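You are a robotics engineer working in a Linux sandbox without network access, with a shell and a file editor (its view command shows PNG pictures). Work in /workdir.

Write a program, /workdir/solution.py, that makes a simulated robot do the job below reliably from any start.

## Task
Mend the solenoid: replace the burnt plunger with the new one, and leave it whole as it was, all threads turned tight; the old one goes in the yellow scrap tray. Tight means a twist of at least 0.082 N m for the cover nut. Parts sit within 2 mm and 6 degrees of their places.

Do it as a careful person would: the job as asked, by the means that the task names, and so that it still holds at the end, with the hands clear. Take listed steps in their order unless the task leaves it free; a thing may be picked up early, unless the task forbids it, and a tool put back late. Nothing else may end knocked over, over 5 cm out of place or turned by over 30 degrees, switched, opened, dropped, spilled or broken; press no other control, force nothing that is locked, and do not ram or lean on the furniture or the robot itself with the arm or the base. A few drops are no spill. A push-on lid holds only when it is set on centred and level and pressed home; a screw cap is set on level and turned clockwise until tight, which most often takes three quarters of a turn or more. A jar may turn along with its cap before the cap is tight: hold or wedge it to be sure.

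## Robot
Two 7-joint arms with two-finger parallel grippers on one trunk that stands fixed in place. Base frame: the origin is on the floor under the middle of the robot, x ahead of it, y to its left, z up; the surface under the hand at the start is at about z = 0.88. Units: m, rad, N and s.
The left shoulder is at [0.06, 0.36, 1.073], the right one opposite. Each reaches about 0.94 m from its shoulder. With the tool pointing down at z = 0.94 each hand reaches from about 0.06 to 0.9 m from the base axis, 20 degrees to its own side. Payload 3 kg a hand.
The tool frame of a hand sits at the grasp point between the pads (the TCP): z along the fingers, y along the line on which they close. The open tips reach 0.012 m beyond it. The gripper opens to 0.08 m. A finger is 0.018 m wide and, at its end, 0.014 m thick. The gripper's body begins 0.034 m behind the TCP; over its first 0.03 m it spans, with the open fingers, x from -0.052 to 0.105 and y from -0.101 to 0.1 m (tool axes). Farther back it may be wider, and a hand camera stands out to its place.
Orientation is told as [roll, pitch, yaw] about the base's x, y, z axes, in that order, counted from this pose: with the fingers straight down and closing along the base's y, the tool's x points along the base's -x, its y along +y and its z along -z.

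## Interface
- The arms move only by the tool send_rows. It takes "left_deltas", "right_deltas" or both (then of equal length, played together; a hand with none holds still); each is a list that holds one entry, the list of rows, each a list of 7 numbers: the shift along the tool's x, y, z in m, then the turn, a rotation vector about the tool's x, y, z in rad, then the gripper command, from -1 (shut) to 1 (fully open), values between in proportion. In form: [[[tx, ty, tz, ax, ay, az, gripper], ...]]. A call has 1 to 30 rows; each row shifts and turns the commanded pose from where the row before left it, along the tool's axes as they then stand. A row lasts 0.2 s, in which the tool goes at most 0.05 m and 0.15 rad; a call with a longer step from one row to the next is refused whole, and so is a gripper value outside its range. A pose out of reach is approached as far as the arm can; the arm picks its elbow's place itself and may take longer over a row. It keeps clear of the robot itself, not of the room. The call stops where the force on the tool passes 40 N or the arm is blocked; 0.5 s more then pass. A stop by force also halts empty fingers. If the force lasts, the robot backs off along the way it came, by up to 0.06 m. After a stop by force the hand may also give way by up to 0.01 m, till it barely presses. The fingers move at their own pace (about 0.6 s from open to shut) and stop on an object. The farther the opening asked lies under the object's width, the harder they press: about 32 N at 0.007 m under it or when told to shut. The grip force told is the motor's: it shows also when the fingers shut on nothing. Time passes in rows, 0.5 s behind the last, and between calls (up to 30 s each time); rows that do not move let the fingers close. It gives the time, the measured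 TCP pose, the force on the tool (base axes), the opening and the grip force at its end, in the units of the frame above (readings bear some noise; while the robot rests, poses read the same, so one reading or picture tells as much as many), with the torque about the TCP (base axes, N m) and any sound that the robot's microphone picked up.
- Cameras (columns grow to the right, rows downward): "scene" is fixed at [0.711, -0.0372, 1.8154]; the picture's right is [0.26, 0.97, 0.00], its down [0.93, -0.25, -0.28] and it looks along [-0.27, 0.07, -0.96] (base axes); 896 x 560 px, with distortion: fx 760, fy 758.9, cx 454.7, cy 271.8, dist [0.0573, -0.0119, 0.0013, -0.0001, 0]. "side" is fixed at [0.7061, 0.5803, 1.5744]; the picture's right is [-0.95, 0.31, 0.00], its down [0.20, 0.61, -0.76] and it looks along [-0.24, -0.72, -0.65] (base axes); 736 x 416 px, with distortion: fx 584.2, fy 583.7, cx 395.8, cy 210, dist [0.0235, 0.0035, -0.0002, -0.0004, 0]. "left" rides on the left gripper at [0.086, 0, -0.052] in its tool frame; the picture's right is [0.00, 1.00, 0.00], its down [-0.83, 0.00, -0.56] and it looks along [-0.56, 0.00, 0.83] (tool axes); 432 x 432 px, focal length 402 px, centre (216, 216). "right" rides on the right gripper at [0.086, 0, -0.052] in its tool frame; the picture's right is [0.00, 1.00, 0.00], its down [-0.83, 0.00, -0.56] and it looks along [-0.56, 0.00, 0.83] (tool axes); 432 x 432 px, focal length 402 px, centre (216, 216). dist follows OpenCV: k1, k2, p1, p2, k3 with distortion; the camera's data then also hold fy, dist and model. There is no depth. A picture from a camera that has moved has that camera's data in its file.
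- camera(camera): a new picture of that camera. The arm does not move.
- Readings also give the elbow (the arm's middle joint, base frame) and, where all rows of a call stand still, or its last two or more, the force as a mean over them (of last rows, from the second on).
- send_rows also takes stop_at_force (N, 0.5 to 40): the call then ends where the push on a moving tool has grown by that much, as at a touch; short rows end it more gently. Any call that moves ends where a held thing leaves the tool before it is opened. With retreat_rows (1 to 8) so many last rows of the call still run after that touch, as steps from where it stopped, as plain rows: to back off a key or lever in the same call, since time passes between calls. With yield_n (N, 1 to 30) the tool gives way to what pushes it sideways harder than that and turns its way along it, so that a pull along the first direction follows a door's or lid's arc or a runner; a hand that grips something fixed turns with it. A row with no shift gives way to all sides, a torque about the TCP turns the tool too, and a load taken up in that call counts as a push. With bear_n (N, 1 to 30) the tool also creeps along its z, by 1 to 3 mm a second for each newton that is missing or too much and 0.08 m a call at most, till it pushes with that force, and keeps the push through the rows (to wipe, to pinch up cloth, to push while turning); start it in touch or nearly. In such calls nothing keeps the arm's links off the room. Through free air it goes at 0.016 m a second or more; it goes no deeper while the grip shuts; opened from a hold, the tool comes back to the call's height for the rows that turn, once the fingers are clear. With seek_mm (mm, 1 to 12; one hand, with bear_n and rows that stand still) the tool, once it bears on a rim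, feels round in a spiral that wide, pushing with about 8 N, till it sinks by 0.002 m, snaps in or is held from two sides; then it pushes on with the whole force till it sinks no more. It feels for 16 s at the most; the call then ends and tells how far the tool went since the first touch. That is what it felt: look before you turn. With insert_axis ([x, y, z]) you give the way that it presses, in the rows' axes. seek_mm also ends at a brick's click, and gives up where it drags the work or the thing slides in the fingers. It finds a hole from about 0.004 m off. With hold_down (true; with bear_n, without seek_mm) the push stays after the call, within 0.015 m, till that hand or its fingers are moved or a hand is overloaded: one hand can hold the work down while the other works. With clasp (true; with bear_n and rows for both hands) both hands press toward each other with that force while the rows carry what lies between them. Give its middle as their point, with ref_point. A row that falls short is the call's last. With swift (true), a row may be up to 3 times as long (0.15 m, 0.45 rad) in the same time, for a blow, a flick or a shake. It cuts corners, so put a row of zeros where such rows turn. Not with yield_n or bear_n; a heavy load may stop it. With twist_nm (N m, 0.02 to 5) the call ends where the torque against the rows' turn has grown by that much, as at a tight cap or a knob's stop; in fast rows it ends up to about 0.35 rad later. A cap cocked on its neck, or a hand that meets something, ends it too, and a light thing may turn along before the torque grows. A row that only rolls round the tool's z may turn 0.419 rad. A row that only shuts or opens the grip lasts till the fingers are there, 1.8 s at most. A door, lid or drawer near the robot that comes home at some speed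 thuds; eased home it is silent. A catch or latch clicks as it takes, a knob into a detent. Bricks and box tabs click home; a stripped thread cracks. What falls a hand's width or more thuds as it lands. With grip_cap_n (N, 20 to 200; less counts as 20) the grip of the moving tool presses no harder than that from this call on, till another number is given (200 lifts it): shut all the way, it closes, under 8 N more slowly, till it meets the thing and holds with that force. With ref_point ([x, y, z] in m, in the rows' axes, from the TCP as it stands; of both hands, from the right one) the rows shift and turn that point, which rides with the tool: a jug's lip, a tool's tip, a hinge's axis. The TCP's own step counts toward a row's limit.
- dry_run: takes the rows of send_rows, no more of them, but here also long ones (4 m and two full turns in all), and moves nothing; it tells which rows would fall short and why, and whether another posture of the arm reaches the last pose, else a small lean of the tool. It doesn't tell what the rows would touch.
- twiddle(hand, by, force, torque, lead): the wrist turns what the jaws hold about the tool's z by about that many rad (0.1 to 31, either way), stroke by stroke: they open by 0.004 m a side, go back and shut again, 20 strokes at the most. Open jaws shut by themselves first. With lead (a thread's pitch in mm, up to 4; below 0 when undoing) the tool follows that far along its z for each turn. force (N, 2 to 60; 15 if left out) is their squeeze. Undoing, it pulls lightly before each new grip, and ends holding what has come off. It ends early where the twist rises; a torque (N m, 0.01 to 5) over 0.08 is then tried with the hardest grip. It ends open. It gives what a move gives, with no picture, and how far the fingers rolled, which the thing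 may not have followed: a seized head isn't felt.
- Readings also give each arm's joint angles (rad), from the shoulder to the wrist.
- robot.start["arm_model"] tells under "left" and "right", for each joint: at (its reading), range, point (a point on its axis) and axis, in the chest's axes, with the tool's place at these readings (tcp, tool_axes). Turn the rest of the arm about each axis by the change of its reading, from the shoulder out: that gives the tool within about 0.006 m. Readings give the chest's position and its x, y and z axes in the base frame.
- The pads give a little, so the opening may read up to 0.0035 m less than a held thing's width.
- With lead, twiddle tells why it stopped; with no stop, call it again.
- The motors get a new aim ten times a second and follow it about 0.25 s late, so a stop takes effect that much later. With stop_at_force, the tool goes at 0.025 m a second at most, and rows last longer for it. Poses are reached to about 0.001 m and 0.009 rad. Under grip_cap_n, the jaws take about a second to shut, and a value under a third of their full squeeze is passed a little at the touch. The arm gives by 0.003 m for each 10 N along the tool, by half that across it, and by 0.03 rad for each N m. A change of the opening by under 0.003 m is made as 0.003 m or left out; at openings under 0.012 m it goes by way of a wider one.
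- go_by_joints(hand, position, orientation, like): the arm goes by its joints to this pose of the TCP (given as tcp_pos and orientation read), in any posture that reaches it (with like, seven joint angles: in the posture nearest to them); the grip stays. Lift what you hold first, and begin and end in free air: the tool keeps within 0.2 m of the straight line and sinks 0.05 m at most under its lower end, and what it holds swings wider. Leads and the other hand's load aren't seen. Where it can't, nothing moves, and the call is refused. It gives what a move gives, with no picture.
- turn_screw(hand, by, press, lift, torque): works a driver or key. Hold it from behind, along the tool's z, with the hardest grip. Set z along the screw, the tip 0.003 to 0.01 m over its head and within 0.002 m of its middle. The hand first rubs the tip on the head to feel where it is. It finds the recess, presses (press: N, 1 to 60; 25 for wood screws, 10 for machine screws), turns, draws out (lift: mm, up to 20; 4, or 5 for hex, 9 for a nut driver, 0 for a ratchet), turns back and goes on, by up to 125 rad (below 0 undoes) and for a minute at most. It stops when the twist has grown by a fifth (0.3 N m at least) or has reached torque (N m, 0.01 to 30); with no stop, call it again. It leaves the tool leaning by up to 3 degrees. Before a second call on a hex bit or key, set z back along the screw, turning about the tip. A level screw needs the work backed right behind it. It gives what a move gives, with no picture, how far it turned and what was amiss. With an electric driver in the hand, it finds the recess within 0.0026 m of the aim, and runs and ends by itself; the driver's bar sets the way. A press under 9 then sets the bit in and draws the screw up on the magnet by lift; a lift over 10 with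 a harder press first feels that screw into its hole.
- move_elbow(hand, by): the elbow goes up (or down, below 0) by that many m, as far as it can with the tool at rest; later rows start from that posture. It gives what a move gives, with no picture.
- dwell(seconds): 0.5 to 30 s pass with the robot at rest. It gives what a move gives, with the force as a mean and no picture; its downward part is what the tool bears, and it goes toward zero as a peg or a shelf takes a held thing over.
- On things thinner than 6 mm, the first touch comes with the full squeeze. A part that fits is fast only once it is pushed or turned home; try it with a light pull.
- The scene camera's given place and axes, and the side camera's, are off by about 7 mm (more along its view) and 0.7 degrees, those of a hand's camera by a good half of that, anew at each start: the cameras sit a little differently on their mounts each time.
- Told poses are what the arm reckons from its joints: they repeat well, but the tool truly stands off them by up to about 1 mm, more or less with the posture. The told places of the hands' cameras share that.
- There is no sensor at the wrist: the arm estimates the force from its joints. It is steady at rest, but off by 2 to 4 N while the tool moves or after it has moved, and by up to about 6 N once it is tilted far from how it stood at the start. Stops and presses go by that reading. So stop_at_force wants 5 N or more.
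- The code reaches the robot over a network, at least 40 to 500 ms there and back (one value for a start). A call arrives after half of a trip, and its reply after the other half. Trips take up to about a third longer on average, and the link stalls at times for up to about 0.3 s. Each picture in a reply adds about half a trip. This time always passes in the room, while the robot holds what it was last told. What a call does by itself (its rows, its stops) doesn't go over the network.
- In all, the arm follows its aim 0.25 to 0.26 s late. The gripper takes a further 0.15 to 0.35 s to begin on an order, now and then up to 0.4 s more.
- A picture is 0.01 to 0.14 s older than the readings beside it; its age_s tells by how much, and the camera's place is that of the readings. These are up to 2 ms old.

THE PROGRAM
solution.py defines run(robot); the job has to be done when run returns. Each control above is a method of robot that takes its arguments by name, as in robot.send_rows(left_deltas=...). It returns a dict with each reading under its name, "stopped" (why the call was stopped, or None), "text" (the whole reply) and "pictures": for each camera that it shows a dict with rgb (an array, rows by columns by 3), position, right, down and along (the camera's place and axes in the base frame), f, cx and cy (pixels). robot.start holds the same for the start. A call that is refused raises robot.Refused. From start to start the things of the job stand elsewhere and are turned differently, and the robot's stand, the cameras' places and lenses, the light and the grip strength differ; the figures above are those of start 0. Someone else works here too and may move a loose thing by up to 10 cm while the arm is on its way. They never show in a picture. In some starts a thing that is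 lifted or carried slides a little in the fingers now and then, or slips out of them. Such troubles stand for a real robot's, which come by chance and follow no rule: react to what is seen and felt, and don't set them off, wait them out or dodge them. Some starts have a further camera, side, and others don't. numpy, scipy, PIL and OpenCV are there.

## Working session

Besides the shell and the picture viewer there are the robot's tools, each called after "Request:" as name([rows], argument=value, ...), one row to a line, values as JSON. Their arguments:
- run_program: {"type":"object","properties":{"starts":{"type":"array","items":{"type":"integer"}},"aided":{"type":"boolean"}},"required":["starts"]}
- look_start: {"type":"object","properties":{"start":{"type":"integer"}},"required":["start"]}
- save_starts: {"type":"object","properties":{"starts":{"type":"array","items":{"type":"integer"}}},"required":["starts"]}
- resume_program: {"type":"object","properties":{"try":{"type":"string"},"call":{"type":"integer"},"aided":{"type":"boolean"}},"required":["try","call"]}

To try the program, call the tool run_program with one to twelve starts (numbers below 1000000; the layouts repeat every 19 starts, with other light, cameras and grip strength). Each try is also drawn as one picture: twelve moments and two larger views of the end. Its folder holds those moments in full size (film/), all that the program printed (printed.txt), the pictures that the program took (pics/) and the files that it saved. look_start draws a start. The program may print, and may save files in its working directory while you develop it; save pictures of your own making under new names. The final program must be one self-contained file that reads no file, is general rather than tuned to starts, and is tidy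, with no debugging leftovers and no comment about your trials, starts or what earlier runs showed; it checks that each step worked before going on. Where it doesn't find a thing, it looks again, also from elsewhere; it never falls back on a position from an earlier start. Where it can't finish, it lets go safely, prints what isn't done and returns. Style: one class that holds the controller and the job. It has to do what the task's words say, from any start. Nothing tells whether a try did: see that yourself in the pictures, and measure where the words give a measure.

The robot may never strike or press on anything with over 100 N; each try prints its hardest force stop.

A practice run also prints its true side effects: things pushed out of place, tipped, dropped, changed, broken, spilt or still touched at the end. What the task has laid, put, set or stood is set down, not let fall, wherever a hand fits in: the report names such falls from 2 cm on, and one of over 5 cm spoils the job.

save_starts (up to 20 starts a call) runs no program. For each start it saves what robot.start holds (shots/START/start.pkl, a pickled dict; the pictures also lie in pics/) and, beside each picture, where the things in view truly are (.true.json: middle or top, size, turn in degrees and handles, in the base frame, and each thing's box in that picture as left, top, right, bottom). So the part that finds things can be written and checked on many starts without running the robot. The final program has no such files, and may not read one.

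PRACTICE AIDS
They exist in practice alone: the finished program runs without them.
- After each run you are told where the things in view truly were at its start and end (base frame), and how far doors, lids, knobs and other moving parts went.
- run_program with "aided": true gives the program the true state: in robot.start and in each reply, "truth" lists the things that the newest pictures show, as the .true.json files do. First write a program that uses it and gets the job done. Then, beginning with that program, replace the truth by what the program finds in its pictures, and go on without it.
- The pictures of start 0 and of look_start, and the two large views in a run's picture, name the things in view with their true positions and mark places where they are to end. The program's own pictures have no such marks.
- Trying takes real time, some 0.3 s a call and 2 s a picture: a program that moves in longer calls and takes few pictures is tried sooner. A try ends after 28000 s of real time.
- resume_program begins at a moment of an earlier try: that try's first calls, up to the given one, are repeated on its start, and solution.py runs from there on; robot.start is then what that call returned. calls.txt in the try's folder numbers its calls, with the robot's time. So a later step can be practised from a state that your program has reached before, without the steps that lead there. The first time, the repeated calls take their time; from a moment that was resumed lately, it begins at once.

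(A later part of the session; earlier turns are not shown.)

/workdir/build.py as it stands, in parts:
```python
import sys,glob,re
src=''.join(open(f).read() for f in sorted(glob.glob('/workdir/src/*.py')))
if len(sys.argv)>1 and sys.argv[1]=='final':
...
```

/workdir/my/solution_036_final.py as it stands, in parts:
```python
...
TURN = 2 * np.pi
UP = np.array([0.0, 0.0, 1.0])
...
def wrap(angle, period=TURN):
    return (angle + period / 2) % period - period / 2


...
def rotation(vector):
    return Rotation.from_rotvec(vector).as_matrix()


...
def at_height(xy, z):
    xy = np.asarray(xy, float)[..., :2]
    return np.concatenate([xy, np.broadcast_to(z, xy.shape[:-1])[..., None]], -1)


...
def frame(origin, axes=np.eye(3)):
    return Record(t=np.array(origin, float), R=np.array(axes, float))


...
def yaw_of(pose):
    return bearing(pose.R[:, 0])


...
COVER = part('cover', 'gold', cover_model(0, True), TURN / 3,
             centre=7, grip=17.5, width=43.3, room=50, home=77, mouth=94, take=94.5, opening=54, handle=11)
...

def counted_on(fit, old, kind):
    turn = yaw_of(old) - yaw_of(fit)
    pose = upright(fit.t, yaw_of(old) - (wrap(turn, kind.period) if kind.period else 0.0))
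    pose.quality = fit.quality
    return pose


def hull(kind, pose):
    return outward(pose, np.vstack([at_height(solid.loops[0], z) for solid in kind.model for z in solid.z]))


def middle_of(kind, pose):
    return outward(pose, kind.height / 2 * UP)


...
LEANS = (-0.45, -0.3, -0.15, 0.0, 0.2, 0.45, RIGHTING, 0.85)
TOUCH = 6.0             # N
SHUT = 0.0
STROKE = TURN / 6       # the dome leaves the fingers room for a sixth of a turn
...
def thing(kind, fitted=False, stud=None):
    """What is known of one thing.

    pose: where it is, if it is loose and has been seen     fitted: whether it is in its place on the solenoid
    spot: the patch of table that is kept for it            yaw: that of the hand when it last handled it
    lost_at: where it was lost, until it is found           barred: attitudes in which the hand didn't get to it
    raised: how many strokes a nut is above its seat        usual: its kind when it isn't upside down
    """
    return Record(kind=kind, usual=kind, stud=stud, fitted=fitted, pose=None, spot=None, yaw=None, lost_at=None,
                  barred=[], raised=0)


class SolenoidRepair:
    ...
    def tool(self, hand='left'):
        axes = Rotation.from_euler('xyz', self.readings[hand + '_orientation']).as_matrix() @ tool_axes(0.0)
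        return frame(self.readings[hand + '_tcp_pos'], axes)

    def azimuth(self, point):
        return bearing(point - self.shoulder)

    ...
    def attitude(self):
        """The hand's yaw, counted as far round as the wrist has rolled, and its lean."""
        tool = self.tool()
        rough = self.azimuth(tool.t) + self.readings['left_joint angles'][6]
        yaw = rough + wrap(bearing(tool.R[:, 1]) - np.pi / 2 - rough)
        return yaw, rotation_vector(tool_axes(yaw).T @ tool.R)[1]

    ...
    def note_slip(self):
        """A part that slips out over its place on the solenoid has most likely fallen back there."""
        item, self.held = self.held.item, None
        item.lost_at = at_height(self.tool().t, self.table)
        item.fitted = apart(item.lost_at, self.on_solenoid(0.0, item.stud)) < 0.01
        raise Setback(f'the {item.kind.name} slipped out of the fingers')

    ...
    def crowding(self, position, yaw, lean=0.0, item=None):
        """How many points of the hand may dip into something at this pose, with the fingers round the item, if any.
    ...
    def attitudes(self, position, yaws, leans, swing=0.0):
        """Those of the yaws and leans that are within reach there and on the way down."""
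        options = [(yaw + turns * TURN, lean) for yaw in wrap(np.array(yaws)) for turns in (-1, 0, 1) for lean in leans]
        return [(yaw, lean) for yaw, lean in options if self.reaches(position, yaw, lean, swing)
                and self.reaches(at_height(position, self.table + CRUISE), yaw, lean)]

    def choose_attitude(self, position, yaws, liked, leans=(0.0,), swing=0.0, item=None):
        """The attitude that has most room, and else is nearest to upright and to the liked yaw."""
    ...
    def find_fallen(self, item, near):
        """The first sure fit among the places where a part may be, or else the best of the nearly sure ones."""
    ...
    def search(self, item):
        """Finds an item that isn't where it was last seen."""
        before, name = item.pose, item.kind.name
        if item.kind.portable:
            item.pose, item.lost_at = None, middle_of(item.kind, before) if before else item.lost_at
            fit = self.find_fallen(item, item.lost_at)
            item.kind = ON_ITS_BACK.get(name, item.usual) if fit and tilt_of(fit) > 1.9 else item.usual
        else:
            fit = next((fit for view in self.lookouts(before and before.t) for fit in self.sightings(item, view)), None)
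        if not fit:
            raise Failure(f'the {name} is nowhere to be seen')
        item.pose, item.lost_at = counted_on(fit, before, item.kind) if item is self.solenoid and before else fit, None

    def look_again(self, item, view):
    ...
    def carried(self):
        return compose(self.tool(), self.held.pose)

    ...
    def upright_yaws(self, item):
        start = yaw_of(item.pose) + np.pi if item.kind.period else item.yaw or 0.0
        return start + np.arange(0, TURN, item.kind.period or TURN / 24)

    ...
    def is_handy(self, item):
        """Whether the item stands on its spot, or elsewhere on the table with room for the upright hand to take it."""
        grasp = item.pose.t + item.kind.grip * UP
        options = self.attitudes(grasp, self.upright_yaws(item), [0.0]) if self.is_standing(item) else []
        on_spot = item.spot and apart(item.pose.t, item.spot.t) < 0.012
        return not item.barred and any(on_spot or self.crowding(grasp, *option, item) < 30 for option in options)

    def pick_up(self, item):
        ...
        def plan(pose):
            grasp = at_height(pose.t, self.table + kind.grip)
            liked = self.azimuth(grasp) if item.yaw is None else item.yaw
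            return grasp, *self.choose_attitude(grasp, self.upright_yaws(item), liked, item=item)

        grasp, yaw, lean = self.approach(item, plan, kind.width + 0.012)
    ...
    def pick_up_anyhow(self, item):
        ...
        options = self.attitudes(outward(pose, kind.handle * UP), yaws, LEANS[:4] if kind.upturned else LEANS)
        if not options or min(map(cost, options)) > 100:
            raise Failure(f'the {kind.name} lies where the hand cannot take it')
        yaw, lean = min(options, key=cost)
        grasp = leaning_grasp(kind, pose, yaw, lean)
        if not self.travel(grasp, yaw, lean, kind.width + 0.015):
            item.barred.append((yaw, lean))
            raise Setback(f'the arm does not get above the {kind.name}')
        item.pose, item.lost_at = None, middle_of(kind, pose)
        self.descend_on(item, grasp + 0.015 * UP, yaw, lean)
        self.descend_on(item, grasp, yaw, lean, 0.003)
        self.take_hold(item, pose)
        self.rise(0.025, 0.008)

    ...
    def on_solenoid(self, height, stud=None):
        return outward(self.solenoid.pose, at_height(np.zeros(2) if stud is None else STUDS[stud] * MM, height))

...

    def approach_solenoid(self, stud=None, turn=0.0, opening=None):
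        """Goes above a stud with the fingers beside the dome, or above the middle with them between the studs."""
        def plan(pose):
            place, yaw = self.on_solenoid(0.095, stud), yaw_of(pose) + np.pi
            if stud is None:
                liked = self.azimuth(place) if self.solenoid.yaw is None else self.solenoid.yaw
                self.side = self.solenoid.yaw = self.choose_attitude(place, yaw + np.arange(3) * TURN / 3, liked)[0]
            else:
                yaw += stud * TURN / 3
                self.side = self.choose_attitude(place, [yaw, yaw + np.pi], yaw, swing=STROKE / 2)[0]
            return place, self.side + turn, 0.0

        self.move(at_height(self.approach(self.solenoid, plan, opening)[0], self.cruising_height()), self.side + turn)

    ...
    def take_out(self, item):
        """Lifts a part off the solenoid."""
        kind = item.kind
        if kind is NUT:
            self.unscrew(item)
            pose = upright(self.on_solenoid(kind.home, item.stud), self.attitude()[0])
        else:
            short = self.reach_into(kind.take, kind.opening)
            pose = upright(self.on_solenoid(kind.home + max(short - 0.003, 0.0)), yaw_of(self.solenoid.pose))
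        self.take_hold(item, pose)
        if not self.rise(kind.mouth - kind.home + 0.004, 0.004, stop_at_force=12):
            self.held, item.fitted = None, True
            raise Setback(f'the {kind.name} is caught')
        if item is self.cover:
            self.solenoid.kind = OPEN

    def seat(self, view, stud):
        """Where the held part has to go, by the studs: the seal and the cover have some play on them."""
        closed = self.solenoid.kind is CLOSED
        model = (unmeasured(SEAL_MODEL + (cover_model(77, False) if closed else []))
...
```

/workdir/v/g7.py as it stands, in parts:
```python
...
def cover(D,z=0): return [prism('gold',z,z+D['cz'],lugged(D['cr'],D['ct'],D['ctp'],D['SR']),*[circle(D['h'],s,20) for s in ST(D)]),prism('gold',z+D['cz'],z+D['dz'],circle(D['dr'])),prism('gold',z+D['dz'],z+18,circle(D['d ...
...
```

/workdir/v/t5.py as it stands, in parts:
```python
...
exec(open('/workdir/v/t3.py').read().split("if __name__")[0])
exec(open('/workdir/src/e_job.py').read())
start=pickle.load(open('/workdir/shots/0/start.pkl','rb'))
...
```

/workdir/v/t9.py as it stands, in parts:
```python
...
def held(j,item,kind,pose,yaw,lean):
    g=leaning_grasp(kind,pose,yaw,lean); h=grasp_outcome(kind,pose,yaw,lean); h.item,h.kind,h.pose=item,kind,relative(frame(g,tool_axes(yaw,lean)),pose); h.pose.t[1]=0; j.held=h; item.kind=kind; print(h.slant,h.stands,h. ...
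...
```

View /workdir/my/cov326.png

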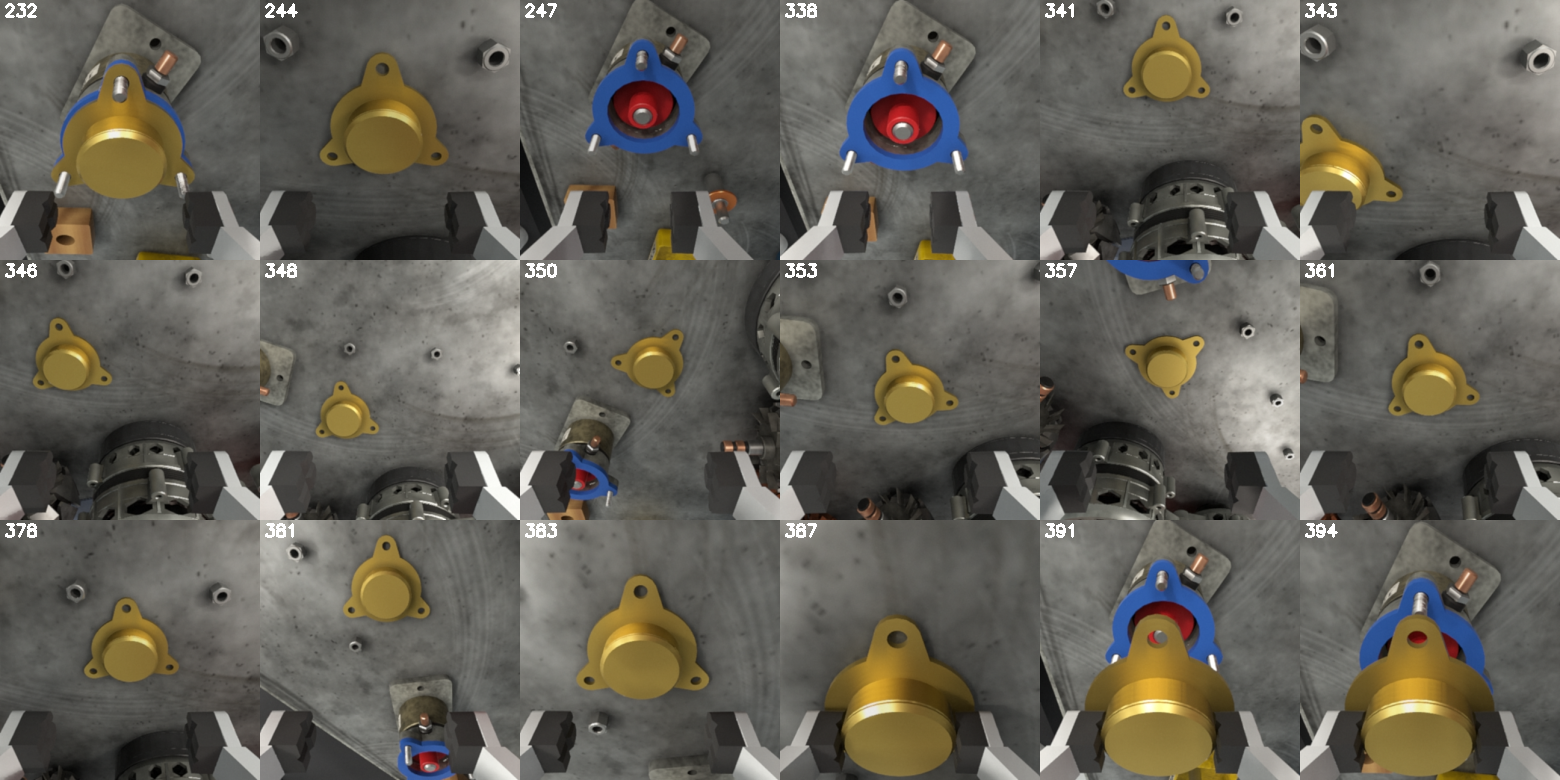

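```bash
cd /workdir; python - <<'E'
import re
def sub(f, a, b):
    s=open(f).read(); assert s.count(a)==1,(f,a,s.count(a)); open(f,'w').write(s.replace(a,b))
import glob
src={f:open(f).read() for f in glob.glob('src/*.py')}
fv=[f for f,s in src.items() if 'def counted_on' in s][0]
J='src/e_job.py'
sub(fv,'''def hull(kind, pose):''','''def turned_near(fit, yaw, kind):
    """Of the poses that look just like the fit, the one that is turned least from this yaw."""
    steps = round(wrap(yaw - yaw_of(fit)) / kind.period)
    return frame(fit.t, fit.R @ rotation(steps * kind.period * UP))


def hull(kind, pose):''')
sub(J,'''    raised: how many strokes a nut is above its seat        usual: its kind when it isn't upside down
    """
    return Record(kind=kind, usual=kind, stud=stud, fitted=fitted, pose=None, spot=None, yaw=None, lost_at=None,
                  barred=[], raised=0)
''','''    lost_yaw: how it was turned when it was lost            usual: its kind when it isn't upside down
    raised: how many strokes a nut is above its seat
    """
    return Record(kind=kind, usual=kind, stud=stud, fitted=fitted, pose=None, spot=None, yaw=None, lost_at=None,
                  lost_yaw=0.0, barred=[], raised=0)


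def lose_track(item):
    item.pose, item.lost_at, item.lost_yaw = None, middle_of(item.kind, item.pose), yaw_of(item.pose)
''')
sub(J,'''        item, self.held = self.held.item, None
        item.lost_at = at_height(self.tool().t, self.table)
''','''        item = self.held.item
        item.lost_at, item.lost_yaw, self.held = at_height(self.tool().t, self.table), yaw_of(self.carried()), None
''')
sub(J,'''            item.pose, item.lost_at = None, middle_of(item.kind, before) if before else item.lost_at
            fit = self.find_fallen(item, item.lost_at)
''','''            if before:
                lose_track(item)
            fit = self.find_fallen(item, item.lost_at)
''')
sub(J,'''        item.pose, item.lost_at = counted_on(fit, before, item.kind) if item is self.solenoid and before else fit, None
''','''        if item is self.cover:
            fit = turned_near(fit, item.lost_yaw, COVER)
        elif item is self.solenoid and before:
            fit = counted_on(fit, before, item.kind)
        item.pose, item.lost_at = fit, None
''')
sub(J,'''        item.pose, item.lost_at = None, middle_of(kind, pose)
''','''        lose_track(item)
''')
sub(J,'''        return not item.barred and any(on_spot or self.crowding(grasp, *option, item) < 30 for option in options)
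''','''        return not item.barred and any(on_spot or self.crowding(grasp, *option, item) < ROOMY for option in options)

    def cover_yaws(self, grasp):
        """The yaws at which the hand has room to take the cover, and can then fit it the way round that it was."""
        turn = yaw_of(self.solenoid.pose) - yaw_of(self.cover.pose)
        return [yaw for yaw, lean in self.attitudes(grasp, self.upright_yaws(self.cover), [0.0])
                if self.crowding(grasp, yaw, lean, self.cover) < ROOMY
                and abs(wrap(self.yaw_between_studs(yaw + turn) - yaw - turn)) < 0.1]
''')
sub(J,'''            return grasp, *self.choose_attitude(grasp, self.upright_yaws(item), liked, item=item)
''','''            yaws = (kind is COVER and self.cover_yaws(grasp)) or self.upright_yaws(item)
            return grasp, *self.choose_attitude(grasp, yaws, liked, item=item)
''')
sub(J,'''    def approach_solenoid(self, stud=None, turn=0.0, opening=None):
''','''    def yaw_between_studs(self, liked):
        return self.choose_attitude(self.on_solenoid(0.095), self.upright_yaws(self.solenoid), liked)[0]

    def approach_solenoid(self, stud=None, turn=0.0, opening=None):
''')
sub(J,'''            place, yaw = self.on_solenoid(0.095, stud), yaw_of(pose) + np.pi
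            if stud is None:
                liked = self.azimuth(place) if self.solenoid.yaw is None else self.solenoid.yaw
                self.side = self.solenoid.yaw = self.choose_attitude(place, yaw + np.arange(3) * TURN / 3, liked)[0]
            else:
                yaw += stud * TURN / 3
''','''            place = self.on_solenoid(0.095, stud)
            if stud is None:
                liked = self.azimuth(place) if self.solenoid.yaw is None else self.solenoid.yaw
                if self.held and self.held.kind is COVER:
                    liked = self.attitude()[0] + yaw_of(pose) - yaw_of(self.carried())
                self.side = self.solenoid.yaw = self.yaw_between_studs(liked)
            else:
                yaw = yaw_of(pose) + np.pi + stud * TURN / 3
''')
sub(J,'''TOUCH = 6.0             # N
''','''ROOMY = 30              # crowding under which the hand has room enough
TOUCH = 6.0             # N
''')
E
python build.py final; diff my/solution_036_final.py solution.py; awk 'length>120' solution.py | wc -l; python -m pyflakes solution.py; python -c "
import numpy as np; print(np.arange(0,2*np.pi,2*np.pi/3))"; grep -n "# dev" src/*.py | head -30
```

```text
1750 lines
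441a442,447
> def turned_near(fit, yaw, kind):
>     """Of the poses that look just like the fit, the one that is turned least from this yaw."""
>     steps = round(wrap(yaw - yaw_of(fit)) / kind.period)
>     return frame(fit.t, fit.R @ rotation(steps * kind.period * UP))
> 
> 
792a799
> ROOMY = 30              # crowding under which the hand has room enough
861c868,869
<     raised: how many strokes a nut is above its seat        usual: its kind when it isn't upside down
---
>     lost_yaw: how it was turned when it was lost            usual: its kind when it isn't upside down
>     raised: how many strokes a nut is above its seat
864c872,876
<                   barred=[], raised=0)
---
>                   lost_yaw=0.0, barred=[], raised=0)
> 
> 
> def lose_track(item):
>     item.pose, item.lost_at, item.lost_yaw = None, middle_of(item.kind, item.pose), yaw_of(item.pose)
930,931c942,943
<         item, self.held = self.held.item, None
<         item.lost_at = at_height(self.tool().t, self.table)
---
>         item = self.held.item
>         item.lost_at, item.lost_yaw, self.held = at_height(self.tool().t, self.table), yaw_of(self.carried()), None
1173c1185,1186
<             item.pose, item.lost_at = None, middle_of(item.kind, before) if before else item.lost_at
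---
>             if before:
>                 lose_track(item)
1180c1193,1197
<         item.pose, item.lost_at = counted_on(fit, before, item.kind) if item is self.solenoid and before else fit, None
---
>         if item is self.cover:
>             fit = turned_near(fit, item.lost_yaw, COVER)
>         elif item is self.solenoid and before:
>             fit = counted_on(fit, before, item.kind)
>         item.pose, item.lost_at = fit, None
1335c1352,1359
<         return not item.barred and any(on_spot or self.crowding(grasp, *option, item) < 30 for option in options)
---
>         return not item.barred and any(on_spot or self.crowding(grasp, *option, item) < ROOMY for option in options)
> 
>     def cover_yaws(self, grasp):
>         """The yaws at which the hand has room to take the cover, and can then fit it the way round that it was."""
>         turn = yaw_of(self.solenoid.pose) - yaw_of(self.cover.pose)
>         return [yaw for yaw, lean in self.attitudes(grasp, self.upright_yaws(self.cover), [0.0])
>                 if self.crowding(grasp, yaw, lean, self.cover) < ROOMY
>                 and abs(wrap(self.yaw_between_studs(yaw + turn) - yaw - turn)) < 0.1]
1344c1368,1369
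<             return grasp, *self.choose_attitude(grasp, self.upright_yaws(item), liked, item=item)
---
>             yaws = (kind is COVER and self.cover_yaws(grasp)) or self.upright_yaws(item)
>             return grasp, *self.choose_attitude(grasp, yaws, liked, item=item)
1387c1412
<         item.pose, item.lost_at = None, middle_of(kind, pose)
---
>         lose_track(item)
1448a1474,1476
>     def yaw_between_studs(self, liked):
>         return self.choose_attitude(self.on_solenoid(0.095), self.upright_yaws(self.solenoid), liked)[0]
> 
1452c1480
<             place, yaw = self.on_solenoid(0.095, stud), yaw_of(pose) + np.pi
---
>             place = self.on_solenoid(0.095, stud)
1455c1483,1485
<                 self.side = self.solenoid.yaw = self.choose_attitude(place, yaw + np.arange(3) * TURN / 3, liked)[0]
---
>                 if self.held and self.held.kind is COVER:
>                     liked = self.attitude()[0] + yaw_of(pose) - yaw_of(self.carried())
>                 self.side = self.solenoid.yaw = self.yaw_between_studs(liked)
1457c1487
<                 yaw += stud * TURN / 3
---
>                 yaw = yaw_of(pose) + np.pi + stud * TURN / 3
0
[0.        2.0943951 4.1887902]
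src/e_job.py:202:        self.trace('SHORT', off.t * 1e3, rotation_vector(off.R)) if np.linalg.norm(off.t) > 0.005 or np.linalg.norm(rotation_vector(off.R)) > 0.03 else None  # dev
src/e_job.py:325:            self.trace('see nut', quality, fit and (fit.t - item.pose.t) * 1e3)  # dev
src/e_job.py:330:            self.trace('see', item.kind.name, fit and fit.quality, fit and (fit.t - item.pose.t) * 1e3)  # dev
src/e_job.py:356:            self.trace('changes', str(np.array(places)[..., :2]).replace('\n', ''))  # dev
src/e_job.py:389:        self.trace('examine', place, middle_of(kind, fit) * 1e3, tilt_of(fit), fit.quality, sureness > 1)  # dev
src/e_job.py:409:        self.trace('SEARCH', item.kind.name)  # dev
src/e_job.py:475:            self.trace('calib', [fit and round(fit.quality, 2) for fit in fits])  # dev
src/e_job.py:481:        self.trace('table', self.table, 'mount', self.mount.t * 1e3)  # dev
src/e_job.py:513:                self.trace('SETBACK', setback)  # dev
src/e_job.py:611:        self.trace('held', kind.name, 'by far view', self.held.pose.t * 1e3, 'close', self.held.mark.t * 1e3, self.held.mark.quality, self.readings['left_finger_gap'])  # dev
src/e_job.py:640:        self.trace('ANYHOW', kind.name, yaw - self.azimuth(grasp), lean, 'crowding', self.crowding(grasp, yaw, lean, item), 'cost', cost((yaw, lean)), vars(grasp_outcome(kind, pose, yaw, lean)))  # dev
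src/e_job.py:666:        self.trace('hold', slide * 1e3, np.degrees(turn), seen.quality, self.readings['left_finger_gap'])  # dev
src/e_job.py:689:        self.trace('set down', self.held.kind.name, (self.carried().t - item.spot.t) * 1e3, held.stands, held.lean)  # dev
src/e_job.py:750:            self.trace('take out', item.kind.name, short * 1e3)  # dev
src/e_job.py:766:        self.trace('studs', (fit.t - self.solenoid.pose.t) @ view.tool.R * 1e3, np.degrees(yaw_of(relative(self.solenoid.pose, fit))), len(fit.matches[0]))  # dev
src/e_job.py:786:            off = (self.carried().t - seat.t) @ self.tool().R * 1e3  # dev
src/e_job.py:788:            self.trace('PECK', kind.name, number, off[:2], 'z', round((self.carried().t[2] - seat.t[2]) * 1e3, 1))  # dev
src/e_job.py:833:        self.trace('home', item.kind.name, (fit.t - home.t) * 1e3, fit.quality)  # dev
src/e_job.py:865:        self.trace('pull', (self.tool().t[2] - before) * 1e3, self.readings['left_finger_gap'])  # dev
src/e_job.py:898:        self.trace('twist', torque, round(np.degrees(self.attitude()[0] - self.work_yaw()), 1), self.readings['text'].split('chest axes')[1].split('\n')[1:])  # dev
src/e_job.py:908:        self.trace('gap', gap)  # dev
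src/e_job.py:922:                self.look()  # dev
src/e_job.py:935:        self.trace('over tray', (yellow * outline).sum() / np.maximum(yellow, outline).sum(), self.attitude()[1])  # dev
src/e_job.py:959:        self.look()  # dev
src/e_job.py:973:                self.trace('STEP', steps[0][0])  # dev
src/e_job.py:979:            self.trace('FAIL', reason)  # dev
python3.13: No module named pyflakes
```

Request:
run_program(starts=[326,301,302,305,304,321,205,210,203,214], aided=false)

```text
start 326: the program ran to its end; ended at 1302 s after 505 calls; force stops 0; side effects: none; picture: runs/042_start326/film.png
truly, at the start (base frame, m): solenoid body middle [0.434, 0.116, 0.927], turned -122.0 degrees; new plunger middle [0.513, -0.017, 0.911], turned 115.0 degrees; cover seal middle [0.435, 0.115, 0.954], turned -122.0 degrees; solenoid cover middle [0.436, 0.114, 0.966], turned -122.0 degrees; cover nut middle [0.462, 0.098, 0.965], turned -122.0 degrees; cover nut middle [0.431, 0.157, 0.965], turned -122.0 degrees; cover nut middle [0.395, 0.1, 0.965], turned -122.0 degrees; yellow scrap tray top [0.485, -0.184, 0.884], turned -100.0 degrees; vice jaw middle [0.71, -0.278, 0.958], slid to 0.03 (shut 0.0, open 0.09); shaft nut middle [0.665, 0.28, 1.026], turned -70.0 degrees; rusty rotor middle [0.663, 0.02, 0.929], turned -90.0 degrees; ribbed pulley middle [0.665, 0.28, 1.017], turned -70.0 degrees; yellow scrap tray middle [0.485, -0.184, 0.894], turned -100.0 degrees; regulator screw middle [0.651, 0.476, 1.009], turned -90.0 degrees; fitted regulator middle [0.641, 0.5, 1.022], turned -90.0 degrees; vice handle middle [0.71, -0.366, 0.942], turned to 2160.0 degrees (shut 0.0, open 6480.0)
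truly, at the end (base frame, m): solenoid body middle [0.434, 0.116, 0.927], turned -128.0 degrees; new plunger middle [0.43, 0.119, 0.931], turned 32.0 degrees; cover seal middle [0.435, 0.115, 0.954], turned -128.0 degrees; solenoid cover middle [0.436, 0.114, 0.966], turned -128.0 degrees; cover nut middle [0.46, 0.095, 0.965], turned -3.0 degrees; cover nut middle [0.435, 0.157, 0.965], turned -2.0 degrees; cover nut middle [0.394, 0.104, 0.965], turned -1.0 degrees; burnt plunger middle [0.476, -0.173, 0.915], turned -132.0 degrees; yellow scrap tray top [0.485, -0.184, 0.884], turned -100.0 degrees; shaft nut middle [0.665, 0.28, 1.026], turned -70.0 degrees; ribbed pulley middle [0.665, 0.28, 1.017], turned -70.0 degrees; pulley-up alternator middle [0.665, 0.28, 0.956], turned -70.0 degrees
truly, parts that move: vice jaw slides from 0 (shut) to 90 (open) mm: 30 at the start, 30 to 30 on the way, 30 at the end; vice handle turns from 0 (shut) to 6480 (open) degrees: 2160 at the start, 2160 to 2160 on the way, 2160 at the end; upper right drawer slides from 0 (shut) to 320 (open) mm: 0 at the start, 0 to 0 on the way, 0 at the end
The solenoid is mended.

start 301: the program ran to its end; ended at 1504 s after 570 calls; force stops 0; side effects: none; picture: runs/042_start301/film.png
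truly, at the start (base frame, m): solenoid body middle [0.658, 0.147, 0.927], turned -165.0 degrees; new plunger middle [0.538, -0.064, 0.911], turned -114.0 degrees; cover seal middle [0.658, 0.146, 0.954], turned -165.0 degrees; solenoid cover middle [0.658, 0.145, 0.966], turned -165.0 degrees; cover nut middle [0.666, 0.115, 0.965], turned -165.0 degrees; cover nut middle [0.683, 0.179, 0.965], turned -165.0 degrees; cover nut middle [0.619, 0.162, 0.965], turned -165.0 degrees; yellow scrap tray top [0.379, -0.189, 0.884], turned -152.0 degrees; rusty rotor middle [0.695, -0.172, 0.929], turned -135.0 degrees; wooden plunger block middle [0.472, 0.012, 0.891], turned -123.0 degrees; bright rotor middle [0.78, -0.087, 0.929], turned -135.0 degrees; shaft nut middle [0.88, 0.011, 1.026], turned -115.0 degrees; ribbed pulley middle [0.88, 0.011, 1.017], turned -115.0 degrees; yellow scrap tray middle [0.379, -0.189, 0.894], turned -152.0 degrees; pulley-up alternator middle [0.88, 0.011, 0.956], turned -115.0 degrees; vice jaw middle [0.518, -0.416, 0.958], slid to 0.03 (shut 0.0, open 0.09)
truly, at the end (base frame, m): solenoid body middle [0.654, 0.141, 0.927], turned -174.0 degrees; new plunger middle [0.653, 0.147, 0.931], turned -139.0 degrees; cover seal middle [0.654, 0.14, 0.954], turned -174.0 degrees; solenoid cover middle [0.655, 0.139, 0.966], turned -174.0 degrees; cover nut middle [0.657, 0.108, 0.965], turned -51.0 degrees; cover nut middle [0.685, 0.169, 0.965], turned -47.0 degrees; cover nut middle [0.619, 0.163, 0.965], turned 70.0 degrees; burnt plunger middle [0.371, -0.176, 0.915], turned 98.0 degrees; yellow scrap tray top [0.379, -0.189, 0.884], turned -152.0 degrees; vice jaw middle [0.518, -0.416, 0.958], slid to 0.03 (shut 0.0, open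 0.09)
truly, parts that move: vice jaw slides from 0 (shut) to 90 (open) mm: 30 at the start, 30 to 30 on the way, 30 at the end; upper right drawer slides from 0 (shut) to 320 (open) mm: 0 at the start, 0 to 0 on the way, 0 at the end; vice handle turns from 0 (shut) to 6480 (open) degrees: 2160 at the start, 2160 to 2160 on the way, 2160 at the end; upper middle drawer slides from 0 (shut) to 320 (open) mm: 0 at the start, 0 to 0 on the way, 0 at the end; lower middle drawer slides from 0 (shut) to 320 (open) mm: 0 at the start, 0 to 0 on the way, 0 at the end; lower right drawer slides from 0 (shut) to 320 (open) mm: 0 at the start, 0 to 0 on the way, 0 at the end
Trying again: the arc shield is no longer under the hand.
Trying again: the arc shield has been moved.
Trying again: the cover slid in the fingers.
The solenoid is mended.

start 302: the program ran to its end; ended at 1289 s after 503 calls; force stops 0; side effects: none; picture: runs/042_start302/film.png
truly, at the start (base frame, m): solenoid body middle [0.624, 0.004, 0.927], turned -132.0 degrees; new plunger middle [0.627, 0.161, 0.911], turned 119.0 degrees; cover seal middle [0.625, 0.003, 0.954], turned -132.0 degrees; solenoid cover middle [0.625, 0.003, 0.966], turned -132.0 degrees; cover nut middle [0.648, -0.018, 0.965], turned -132.0 degrees; cover nut middle [0.628, 0.045, 0.965], turned -132.0 degrees; cover nut middle [0.583, -0.004, 0.965], turned -132.0 degrees; yellow scrap tray top [0.408, -0.054, 0.884], turned -148.0 degrees; vice jaw middle [0.588, -0.345, 0.958], slid to 0.03 (shut 0.0, open 0.09); vice handle middle [0.527, -0.407, 0.942], turned to 2160.0 degrees (shut 0.0, open 6480.0); rusty rotor middle [0.766, -0.101, 0.929], turned -135.0 degrees; wooden plunger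 block middle [0.481, 0.05, 0.891], turned -152.0 degrees; yellow scrap tray middle [0.408, -0.054, 0.894], turned -148.0 degrees; bright rotor middle [0.851, -0.016, 0.929], turned -135.0 degrees
truly, at the end (base frame, m): solenoid body middle [0.626, -0.001, 0.927], turned -143.0 degrees; new plunger middle [0.622, 0.003, 0.931], turned 171.0 degrees; cover seal middle [0.627, -0.002, 0.954], turned -143.0 degrees; solenoid cover middle [0.627, -0.003, 0.966], turned -143.0 degrees; cover nut middle [0.646, -0.027, 0.965], turned -20.0 degrees; cover nut middle [0.637, 0.039, 0.965], turned -15.0 degrees; cover nut middle [0.584, -0.002, 0.965], turned -18.0 degrees; burnt plunger middle [0.398, -0.041, 0.915], turned 126.0 degrees; yellow scrap tray top [0.408, -0.054, 0.884], turned -148.0 degrees
truly, parts that move: vice jaw slides from 0 (shut) to 90 (open) mm: 30 at the start, 30 to 30 on the way, 30 at the end; vice handle turns from 0 (shut) to 6480 (open) degrees: 2160 at the start, 2160 to 2160 on the way, 2160 at the end; upper right drawer slides from 0 (shut) to 320 (open) mm: 0 at the start, 0 to 0 on the way, 0 at the end
The solenoid is mended.

start 305: the program ran to its end; ended at 1319 s after 524 calls; force stops 0; side effects: none; picture: runs/042_start305/film.png
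truly, at the start (base frame, m): solenoid body middle [0.585, 0.065, 0.927], turned -116.0 degrees; new plunger middle [0.696, 0.054, 0.911], turned 170.0 degrees; cover seal middle [0.586, 0.064, 0.954], turned -116.0 degrees; solenoid cover middle [0.587, 0.064, 0.966], turned -116.0 degrees; cover nut middle [0.615, 0.05, 0.965], turned -116.0 degrees; cover nut middle [0.577, 0.105, 0.965], turned -116.0 degrees; cover nut middle [0.548, 0.045, 0.965], turned -116.0 degrees; yellow scrap tray top [0.655, -0.192, 0.884], turned -117.0 degrees; yellow scrap tray middle [0.655, -0.192, 0.894], turned -117.0 degrees; wooden plunger block middle [0.637, -0.059, 0.891], turned -107.0 degrees; shaft nut middle [0.865, 0.28, 1.026], turned -70.0 degrees; ribbed pulley middle [0.865, 0.28, 1.017], turned -70.0 degrees; pulley-up alternator middle [0.865, 0.28, 0.956], turned -70.0 degrees; regulator screw middle [0.851, 0.476, 1.009], turned -90.0 degrees; fitted regulator middle [0.841, 0.5, 1.022], turned -90.0 degrees; vice jaw middle [0.91, -0.278, 0.958], slid to 0.03 (shut 0.0, open 0.09)
truly, at the end (base frame, m): solenoid body middle [0.58, 0.065, 0.927], turned -126.0 degrees; new plunger middle [0.576, 0.068, 0.931], turned -121.0 degrees; cover seal middle [0.581, 0.064, 0.954], turned -125.0 degrees; solenoid cover middle [0.582, 0.063, 0.966], turned -125.0 degrees; cover nut middle [0.607, 0.045, 0.965], turned 0.0 degrees; cover nut middle [0.58, 0.106, 0.965], turned 1.0 degrees; cover nut middle [0.541, 0.052, 0.965], turned 178.0 degrees; burnt plunger middle [0.651, -0.185, 0.915], turned -57.0 degrees; yellow scrap tray top [0.655, -0.192, 0.884], turned -117.0 degrees
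truly, parts that move: vice jaw slides from 0 (shut) to 90 (open) mm: 30 at the start, 30 to 30 on the way, 30 at the end; upper right drawer slides from 0 (shut) to 320 (open) mm: 0 at the start, 0 to 0 on the way, 0 at the end; upper middle drawer slides from 0 (shut) to 320 (open) mm: 0 at the start, 0 to 0 on the way, 0 at the end; lower right drawer slides from 0 (shut) to 320 (open) mm: 0 at the start, 0 to 0 on the way, 0 at the end; vice handle turns from 0 (shut) to 6480 (open) degrees: 2160 at the start, 2160 to 2160 on the way, 2160 at the end
Trying again: the cover slipped out of the fingers.
Trying again: the burnt plunger slipped out of the fingers.
The solenoid is mended.

start 304: the program ran to its end; ended at 1276 s after 516 calls; force stops 0; side effects: none; picture: runs/042_start304/film.png
truly, at the start (base frame, m): solenoid body middle [0.683, 0.088, 0.927], turned -123.0 degrees; new plunger middle [0.587, 0.001, 0.911], turned 172.0 degrees; cover seal middle [0.684, 0.087, 0.954], turned -123.0 degrees; solenoid cover middle [0.685, 0.087, 0.966], turned -123.0 degrees; cover nut middle [0.711, 0.07, 0.965], turned -123.0 degrees; cover nut middle [0.68, 0.129, 0.965], turned -123.0 degrees; cover nut middle [0.644, 0.073, 0.965], turned -123.0 degrees; yellow scrap tray top [0.529, -0.106, 0.884], turned -147.0 degrees; yellow scrap tray middle [0.529, -0.106, 0.894], turned -147.0 degrees; vice jaw middle [0.588, -0.345, 0.958], slid to 0.03 (shut 0.0, open 0.09); wooden plunger block middle [0.542, 0.071, 0.891], turned -137.0 degrees; rusty rotor middle [0.766, -0.101, 0.929], turned -135.0 degrees; vice handle middle [0.527, -0.407, 0.942], turned to 2160.0 degrees (shut 0.0, open 6480.0); shaft nut middle [0.951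, 0.081, 1.026], turned -115.0 degrees; ribbed pulley middle [0.951, 0.081, 1.017], turned -115.0 degrees; bright rotor middle [0.851, -0.016, 0.929], turned -135.0 degrees
truly, at the end (base frame, m): solenoid body middle [0.683, 0.086, 0.927], turned -141.0 degrees; new plunger middle [0.679, 0.09, 0.931], turned -90.0 degrees; cover seal middle [0.684, 0.084, 0.954], turned -141.0 degrees; solenoid cover middle [0.685, 0.084, 0.966], turned -141.0 degrees; cover nut middle [0.704, 0.06, 0.965], turned -16.0 degrees; cover nut middle [0.693, 0.126, 0.965], turned -15.0 degrees; cover nut middle [0.642, 0.084, 0.965], turned -18.0 degrees; burnt plunger middle [0.518, -0.096, 0.915], turned -177.0 degrees; yellow scrap tray top [0.529, -0.106, 0.884], turned -147.0 degrees
truly, parts that move: vice jaw slides from 0 (shut) to 90 (open) mm: 30 at the start, 30 to 30 on the way, 30 at the end; vice handle turns from 0 (shut) to 6480 (open) degrees: 2160 at the start, 2160 to 2160 on the way, 2160 at the end; upper right drawer slides from 0 (shut) to 320 (open) mm: 0 at the start, 0 to 0 on the way, 0 at the end; lower right drawer slides from 0 (shut) to 320 (open) mm: 0 at the start, 0 to 0 on the way, 0 at the end
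Trying again: the arc shield slipped out of the fingers.
The solenoid is mended.

start 321: the program ran to its end; ended at 1366 s after 529 calls; force stops 0; side effects: none; picture: runs/042_start321/film.png
truly, at the start (base frame, m): solenoid body middle [0.624, 0.004, 0.927], turned -132.0 degrees; new plunger middle [0.627, 0.161, 0.911], turned 119.0 degrees; cover seal middle [0.625, 0.003, 0.954], turned -132.0 degrees; solenoid cover middle [0.625, 0.003, 0.966], turned -132.0 degrees; cover nut middle [0.648, -0.018, 0.965], turned -132.0 degrees; cover nut middle [0.628, 0.045, 0.965], turned -132.0 degrees; cover nut middle [0.583, -0.004, 0.965], turned -132.0 degrees; yellow scrap tray top [0.408, -0.054, 0.884], turned -148.0 degrees; vice jaw middle [0.588, -0.345, 0.958], slid to 0.03 (shut 0.0, open 0.09); vice handle middle [0.527, -0.407, 0.942], turned to 2160.0 degrees (shut 0.0, open 6480.0); wooden plunger block middle [0.481, 0.05, 0.891], turned -152.0 degrees; yellow scrap tray middle [0.408, -0.054, 0.894], turned -148.0 degrees; rusty rotor middle [0.766, -0.101, 0.929], turned -135.0 degrees; ribbed pulley middle [0.951, 0.081, 1.017], turned -115.0 degrees
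truly, at the end (base frame, m): solenoid body middle [0.627, -0.001, 0.927], turned -139.0 degrees; new plunger middle [0.623, 0.003, 0.931], turned 174.0 degrees; cover seal middle [0.628, -0.002, 0.954], turned -139.0 degrees; solenoid cover middle [0.629, -0.003, 0.966], turned -139.0 degrees; cover nut middle [0.648, -0.026, 0.965], turned -15.0 degrees; cover nut middle [0.636, 0.039, 0.965], turned -15.0 degrees; cover nut middle [0.585, -0.004, 0.965], turned -14.0 degrees; burnt plunger middle [0.399, -0.043, 0.915], turned 126.0 degrees; yellow scrap tray top [0.408, -0.054, 0.884], turned -148.0 degrees
truly, parts that move: vice jaw slides from 0 (shut) to 90 (open) mm: 30 at the start, 30 to 30 on the way, 30 at the end; vice handle turns from 0 (shut) to 6480 (open) degrees: 2160 at the start, 2160 to 2160 on the way, 2160 at the end; upper right drawer slides from 0 (shut) to 320 (open) mm: 0 at the start, 0 to 0 on the way, 0 at the end
Trying again: the arc shield slipped out of the fingers.
Trying again: the arc shield is no longer under the hand.
The solenoid is mended.

start 205: the program ran to its end; ended at 4698 s after 2132 calls; force stops 0; side effects: sol nut on the floor; picture: runs/042_start205/film.png
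truly, at the start (base frame, m): solenoid body middle [0.546, 0.014, 0.927], turned -85.0 degrees; new plunger middle [0.554, 0.144, 0.911], turned 51.0 degrees; cover seal middle [0.547, 0.014, 0.954], turned -85.0 degrees; solenoid cover middle [0.548, 0.015, 0.966], turned -85.0 degrees; cover nut middle [0.579, 0.017, 0.965], turned -85.0 degrees; cover nut middle [0.518, 0.045, 0.965], turned -85.0 degrees; cover nut middle [0.524, -0.021, 0.965], turned -85.0 degrees; yellow scrap tray top [0.544, -0.21, 0.884], turned -93.0 degrees; shaft nut middle [0.815, 0.23, 1.026], turned -70.0 degrees; ribbed pulley middle [0.815, 0.23, 1.017], turned -70.0 degrees; pulley-up alternator middle [0.815, 0.23, 0.956], turned -70.0 degrees; bright rotor middle [0.813, 0.09, 0.929], turned -90.0 degrees; yellow scrap tray middle [0.544, -0.21, 0.894], turned -93.0 degrees; clean alternator middle [0.82, 0.45, 0.956], turned -90.0 degrees; rusty rotor middle [0.813, -0.03, 0.929], turned -90.0 degrees; wooden plunger block middle [0.539, -0.1, 0.891], turned -83.0 degrees
truly, at the end (base frame, m): solenoid body middle [0.553, 0.017, 0.927], turned -91.0 degrees; new plunger middle [0.548, 0.016, 0.931], turned 62.0 degrees; cover seal middle [0.554, 0.016, 0.954], turned -91.0 degrees; solenoid cover middle [0.555, 0.016, 0.966], turned -91.0 degrees; cover nut middle [0.586, 0.016, 0.965], turned 36.0 degrees; cover nut middle [0.529, 0.05, 0.965], turned 34.0 degrees; cover nut middle [0.349, 0.896, 0.006], turned -176.0 degrees; burnt plunger middle [0.542, -0.192, 0.915], turned -130.0 degrees; yellow scrap tray top [0.556, -0.198, 0.884], turned -84.0 degrees
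truly, parts that move: upper right drawer slides from 0 (shut) to 320 (open) mm: 0 at the start, 0 to 0 on the way, 0 at the end; upper middle drawer slides from 0 (shut) to 320 (open) mm: 0 at the start, 0 to 0 on the way, 0 at the end; vice jaw slides from 0 (shut) to 90 (open) mm: 30 at the start, 30 to 30 on the way, 30 at the end; vice handle turns from 0 (shut) to 6480 (open) degrees: 2160 at the start, 2160 to 2160 on the way, 2160 at the end; lower right drawer slides from 0 (shut) to 320 (open) mm: 0 at the start, 0 to 0 on the way, 0 at the end
Trying again: the cover nut slipped out of the fingers.
Trying again: the hand met something on its way to the cover nut.
Trying again: the hand met something on its way to the cover nut.
Trying again: the hand met something on its way to the cover nut.
Trying again: the hand met something on its way to the cover nut.
Trying again: the hand met something on its way to the cover nut.
Trying again: the hand met something on its way to the cover nut.
Trying again: the hand met something on its way to the cover nut.
Trying again: the hand met something on its way to the cover nut.
Trying again: the hand met something on its way to the cover nut.
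Trying again: the hand met something on its way to the cover nut.
Trying again: the hand met something on its way to the cover nut.
Trying again: the fingers missed the cover nut.
Trying again: the fingers missed the cover nut.
Trying again: the hand met something on its way to the cover nut.
Trying again: the hand met something on its way to the cover nut.
Trying again: the hand met something on its way to the cover nut.
Giving up: it went wrong at every try. Not done: screw on cover nut 3.

start 210: the program ran to its end; ended at 1390 s after 557 calls; force stops 0; side effects: none; picture: runs/042_start210/film.png
truly, at the start (base frame, m): solenoid body middle [0.585, 0.065, 0.927], turned -116.0 degrees; new plunger middle [0.696, 0.054, 0.911], turned 170.0 degrees; cover seal middle [0.586, 0.064, 0.954], turned -116.0 degrees; solenoid cover middle [0.587, 0.064, 0.966], turned -116.0 degrees; cover nut middle [0.615, 0.05, 0.965], turned -116.0 degrees; cover nut middle [0.577, 0.105, 0.965], turned -116.0 degrees; cover nut middle [0.548, 0.045, 0.965], turned -116.0 degrees; yellow scrap tray top [0.655, -0.192, 0.884], turned -117.0 degrees; ribbed pulley middle [0.865, 0.28, 1.017], turned -70.0 degrees; yellow scrap tray middle [0.655, -0.192, 0.894], turned -117.0 degrees; pulley-up alternator middle [0.865, 0.28, 0.956], turned -70.0 degrees; wooden plunger block middle [0.637, -0.059, 0.891], turned -107.0 degrees; bright rotor middle [0.863, 0.14, 0.929], turned -90.0 degrees; clean alternator middle [0.87, 0.5, 0.956], turned -90.0 degrees
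truly, at the end (base frame, m): solenoid body middle [0.582, 0.06, 0.927], turned -123.0 degrees; new plunger middle [0.577, 0.064, 0.931], turned -119.0 degrees; cover seal middle [0.582, 0.059, 0.954], turned -123.0 degrees; solenoid cover middle [0.583, 0.059, 0.966], turned -123.0 degrees; cover nut middle [0.609, 0.042, 0.965], turned 2.0 degrees; cover nut middle [0.579, 0.102, 0.965], turned 2.0 degrees; cover nut middle [0.543, 0.046, 0.965], turned 1.0 degrees; burnt plunger middle [0.648, -0.187, 0.915], turned -88.0 degrees; yellow scrap tray top [0.655, -0.192, 0.884], turned -117.0 degrees
truly, parts that move: upper right drawer slides from 0 (shut) to 320 (open) mm: 0 at the start, 0 to 0 on the way, 0 at the end; upper middle drawer slides from 0 (shut) to 320 (open) mm: 0 at the start, 0 to 0 on the way, 0 at the end; lower right drawer slides from 0 (shut) to 320 (open) mm: 0 at the start, 0 to 0 on the way, 0 at the end; vice jaw slides from 0 (shut) to 90 (open) mm: 30 at the start, 30 to 30 on the way, 30 at the end; lower middle drawer slides from 0 (shut) to 320 (open) mm: 0 at the start, 0 to 0 on the way, 0 at the end; vice handle turns from 0 (shut) to 6480 (open) degrees: 2160 at the start, 2160 to 2160 on the way, 2160 at the end
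Trying again: the cover nut slipped out of the fingers.
Trying again: the cover slipped out of the fingers.
The solenoid is mended.

start 203: the program ran to its end; ended at 1361 s after 549 calls; force stops 0; side effects: none; picture: runs/042_start203/film.png
truly, at the start (base frame, m): solenoid body middle [0.68, 0.14, 0.927], turned -81.0 degrees; new plunger middle [0.765, -0.106, 0.911], turned -162.0 degrees; cover seal middle [0.682, 0.141, 0.954], turned -81.0 degrees; solenoid cover middle [0.683, 0.141, 0.966], turned -81.0 degrees; cover nut middle [0.713, 0.146, 0.965], turned -81.0 degrees; cover nut middle [0.651, 0.169, 0.965], turned -81.0 degrees; cover nut middle [0.662, 0.103, 0.965], turned -81.0 degrees; yellow scrap tray top [0.643, -0.204, 0.884], turned -76.0 degrees; wooden plunger block middle [0.574, -0.065, 0.891], turned -59.0 degrees; yellow scrap tray middle [0.643, -0.204, 0.894], turned -76.0 degrees; shaft nut middle [0.865, 0.28, 1.026], turned -70.0 degrees
truly, at the end (base frame, m): solenoid body middle [0.683, 0.138, 0.927], turned -77.0 degrees; new plunger middle [0.678, 0.137, 0.931], turned 1.0 degrees; cover seal middle [0.684, 0.139, 0.954], turned -76.0 degrees; solenoid cover middle [0.686, 0.139, 0.966], turned -76.0 degrees; cover nut middle [0.715, 0.146, 0.965], turned 52.0 degrees; cover nut middle [0.651, 0.165, 0.965], turned 50.0 degrees; cover nut middle [0.667, 0.1, 0.965], turned 50.0 degrees; burnt plunger middle [0.637, -0.199, 0.915], turned -73.0 degrees; yellow scrap tray top [0.643, -0.204, 0.884], turned -76.0 degrees
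truly, parts that move: upper right drawer slides from 0 (shut) to 320 (open) mm: 0 at the start, 0 to 0 on the way, 0 at the end; upper middle drawer slides from 0 (shut) to 320 (open) mm: 0 at the start, 0 to 0 on the way, 0 at the end; lower right drawer slides from 0 (shut) to 320 (open) mm: 0 at the start, 0 to 0 on the way, 0 at the end; vice jaw slides from 0 (shut) to 90 (open) mm: 30 at the start, 30 to 30 on the way, 30 at the end; vice handle turns from 0 (shut) to 6480 (open) degrees: 2160 at the start, 2160 to 2160 on the way, 2160 at the end
Trying again: the arc shield slipped out of the fingers.
The solenoid is mended.

start 214: the program ran to its end; ended at 1375 s after 546 calls; force stops 0; side effects: none; picture: runs/042_start214/film.png
truly, at the start (base frame, m): solenoid body middle [0.655, 0.128, 0.927], turned -63.0 degrees; new plunger middle [0.524, 0.142, 0.911], turned 175.0 degrees; cover seal middle [0.656, 0.129, 0.954], turned -63.0 degrees; solenoid cover middle [0.657, 0.129, 0.966], turned -63.0 degrees; cover nut middle [0.685, 0.143, 0.965], turned -63.0 degrees; cover nut middle [0.618, 0.147, 0.965], turned -63.0 degrees; cover nut middle [0.648, 0.087, 0.965], turned -63.0 degrees; yellow scrap tray top [0.603, -0.13, 0.884], turned -83.0 degrees; yellow scrap tray middle [0.603, -0.13, 0.894], turned -83.0 degrees; vice jaw middle [0.86, -0.228, 0.958], slid to 0.03 (shut 0.0, open 0.09); wooden plunger block middle [0.524, 0.027, 0.891], turned -97.0 degrees; rusty rotor middle [0.813, 0.07, 0.929], turned -90.0 degrees; vice handle middle [0.86, -0.316, 0.942], turned to 2160.0 degrees (shut 0.0, open 6480.0); shaft nut middle [0.815, 0.33, 1.026], turned -70.0 degrees; ribbed pulley middle [0.815, 0.33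, 1.017], turned -70.0 degrees; pulley-up alternator middle [0.815, 0.33, 0.956], turned -70.0 degrees
truly, at the end (base frame, m): solenoid body middle [0.66, 0.132, 0.927], turned -76.0 degrees; new plunger middle [0.655, 0.131, 0.931], turned -94.0 degrees; cover seal middle [0.662, 0.132, 0.954], turned -77.0 degrees; solenoid cover middle [0.663, 0.132, 0.966], turned -76.0 degrees; cover nut middle [0.693, 0.139, 0.965], turned 47.0 degrees; cover nut middle [0.629, 0.158, 0.965], turned -12.0 degrees; cover nut middle [0.644, 0.093, 0.965], turned 50.0 degrees; burnt plunger middle [0.592, -0.122, 0.915], turned -106.0 degrees; yellow scrap tray top [0.603, -0.13, 0.884], turned -83.0 degrees
truly, parts that move: vice jaw slides from 0 (shut) to 90 (open) mm: 30 at the start, 30 to 30 on the way, 30 at the end; vice handle turns from 0 (shut) to 6480 (open) degrees: 2160 at the start, 2160 to 2160 on the way, 2160 at the end; upper right drawer slides from 0 (shut) to 320 (open) mm: 0 at the start, 0 to 0 on the way, 0 at the end
Trying again: the cover nut slipped out of the fingers.
Trying again: the cover nut slid in the fingers.
The solenoid is mended.
```

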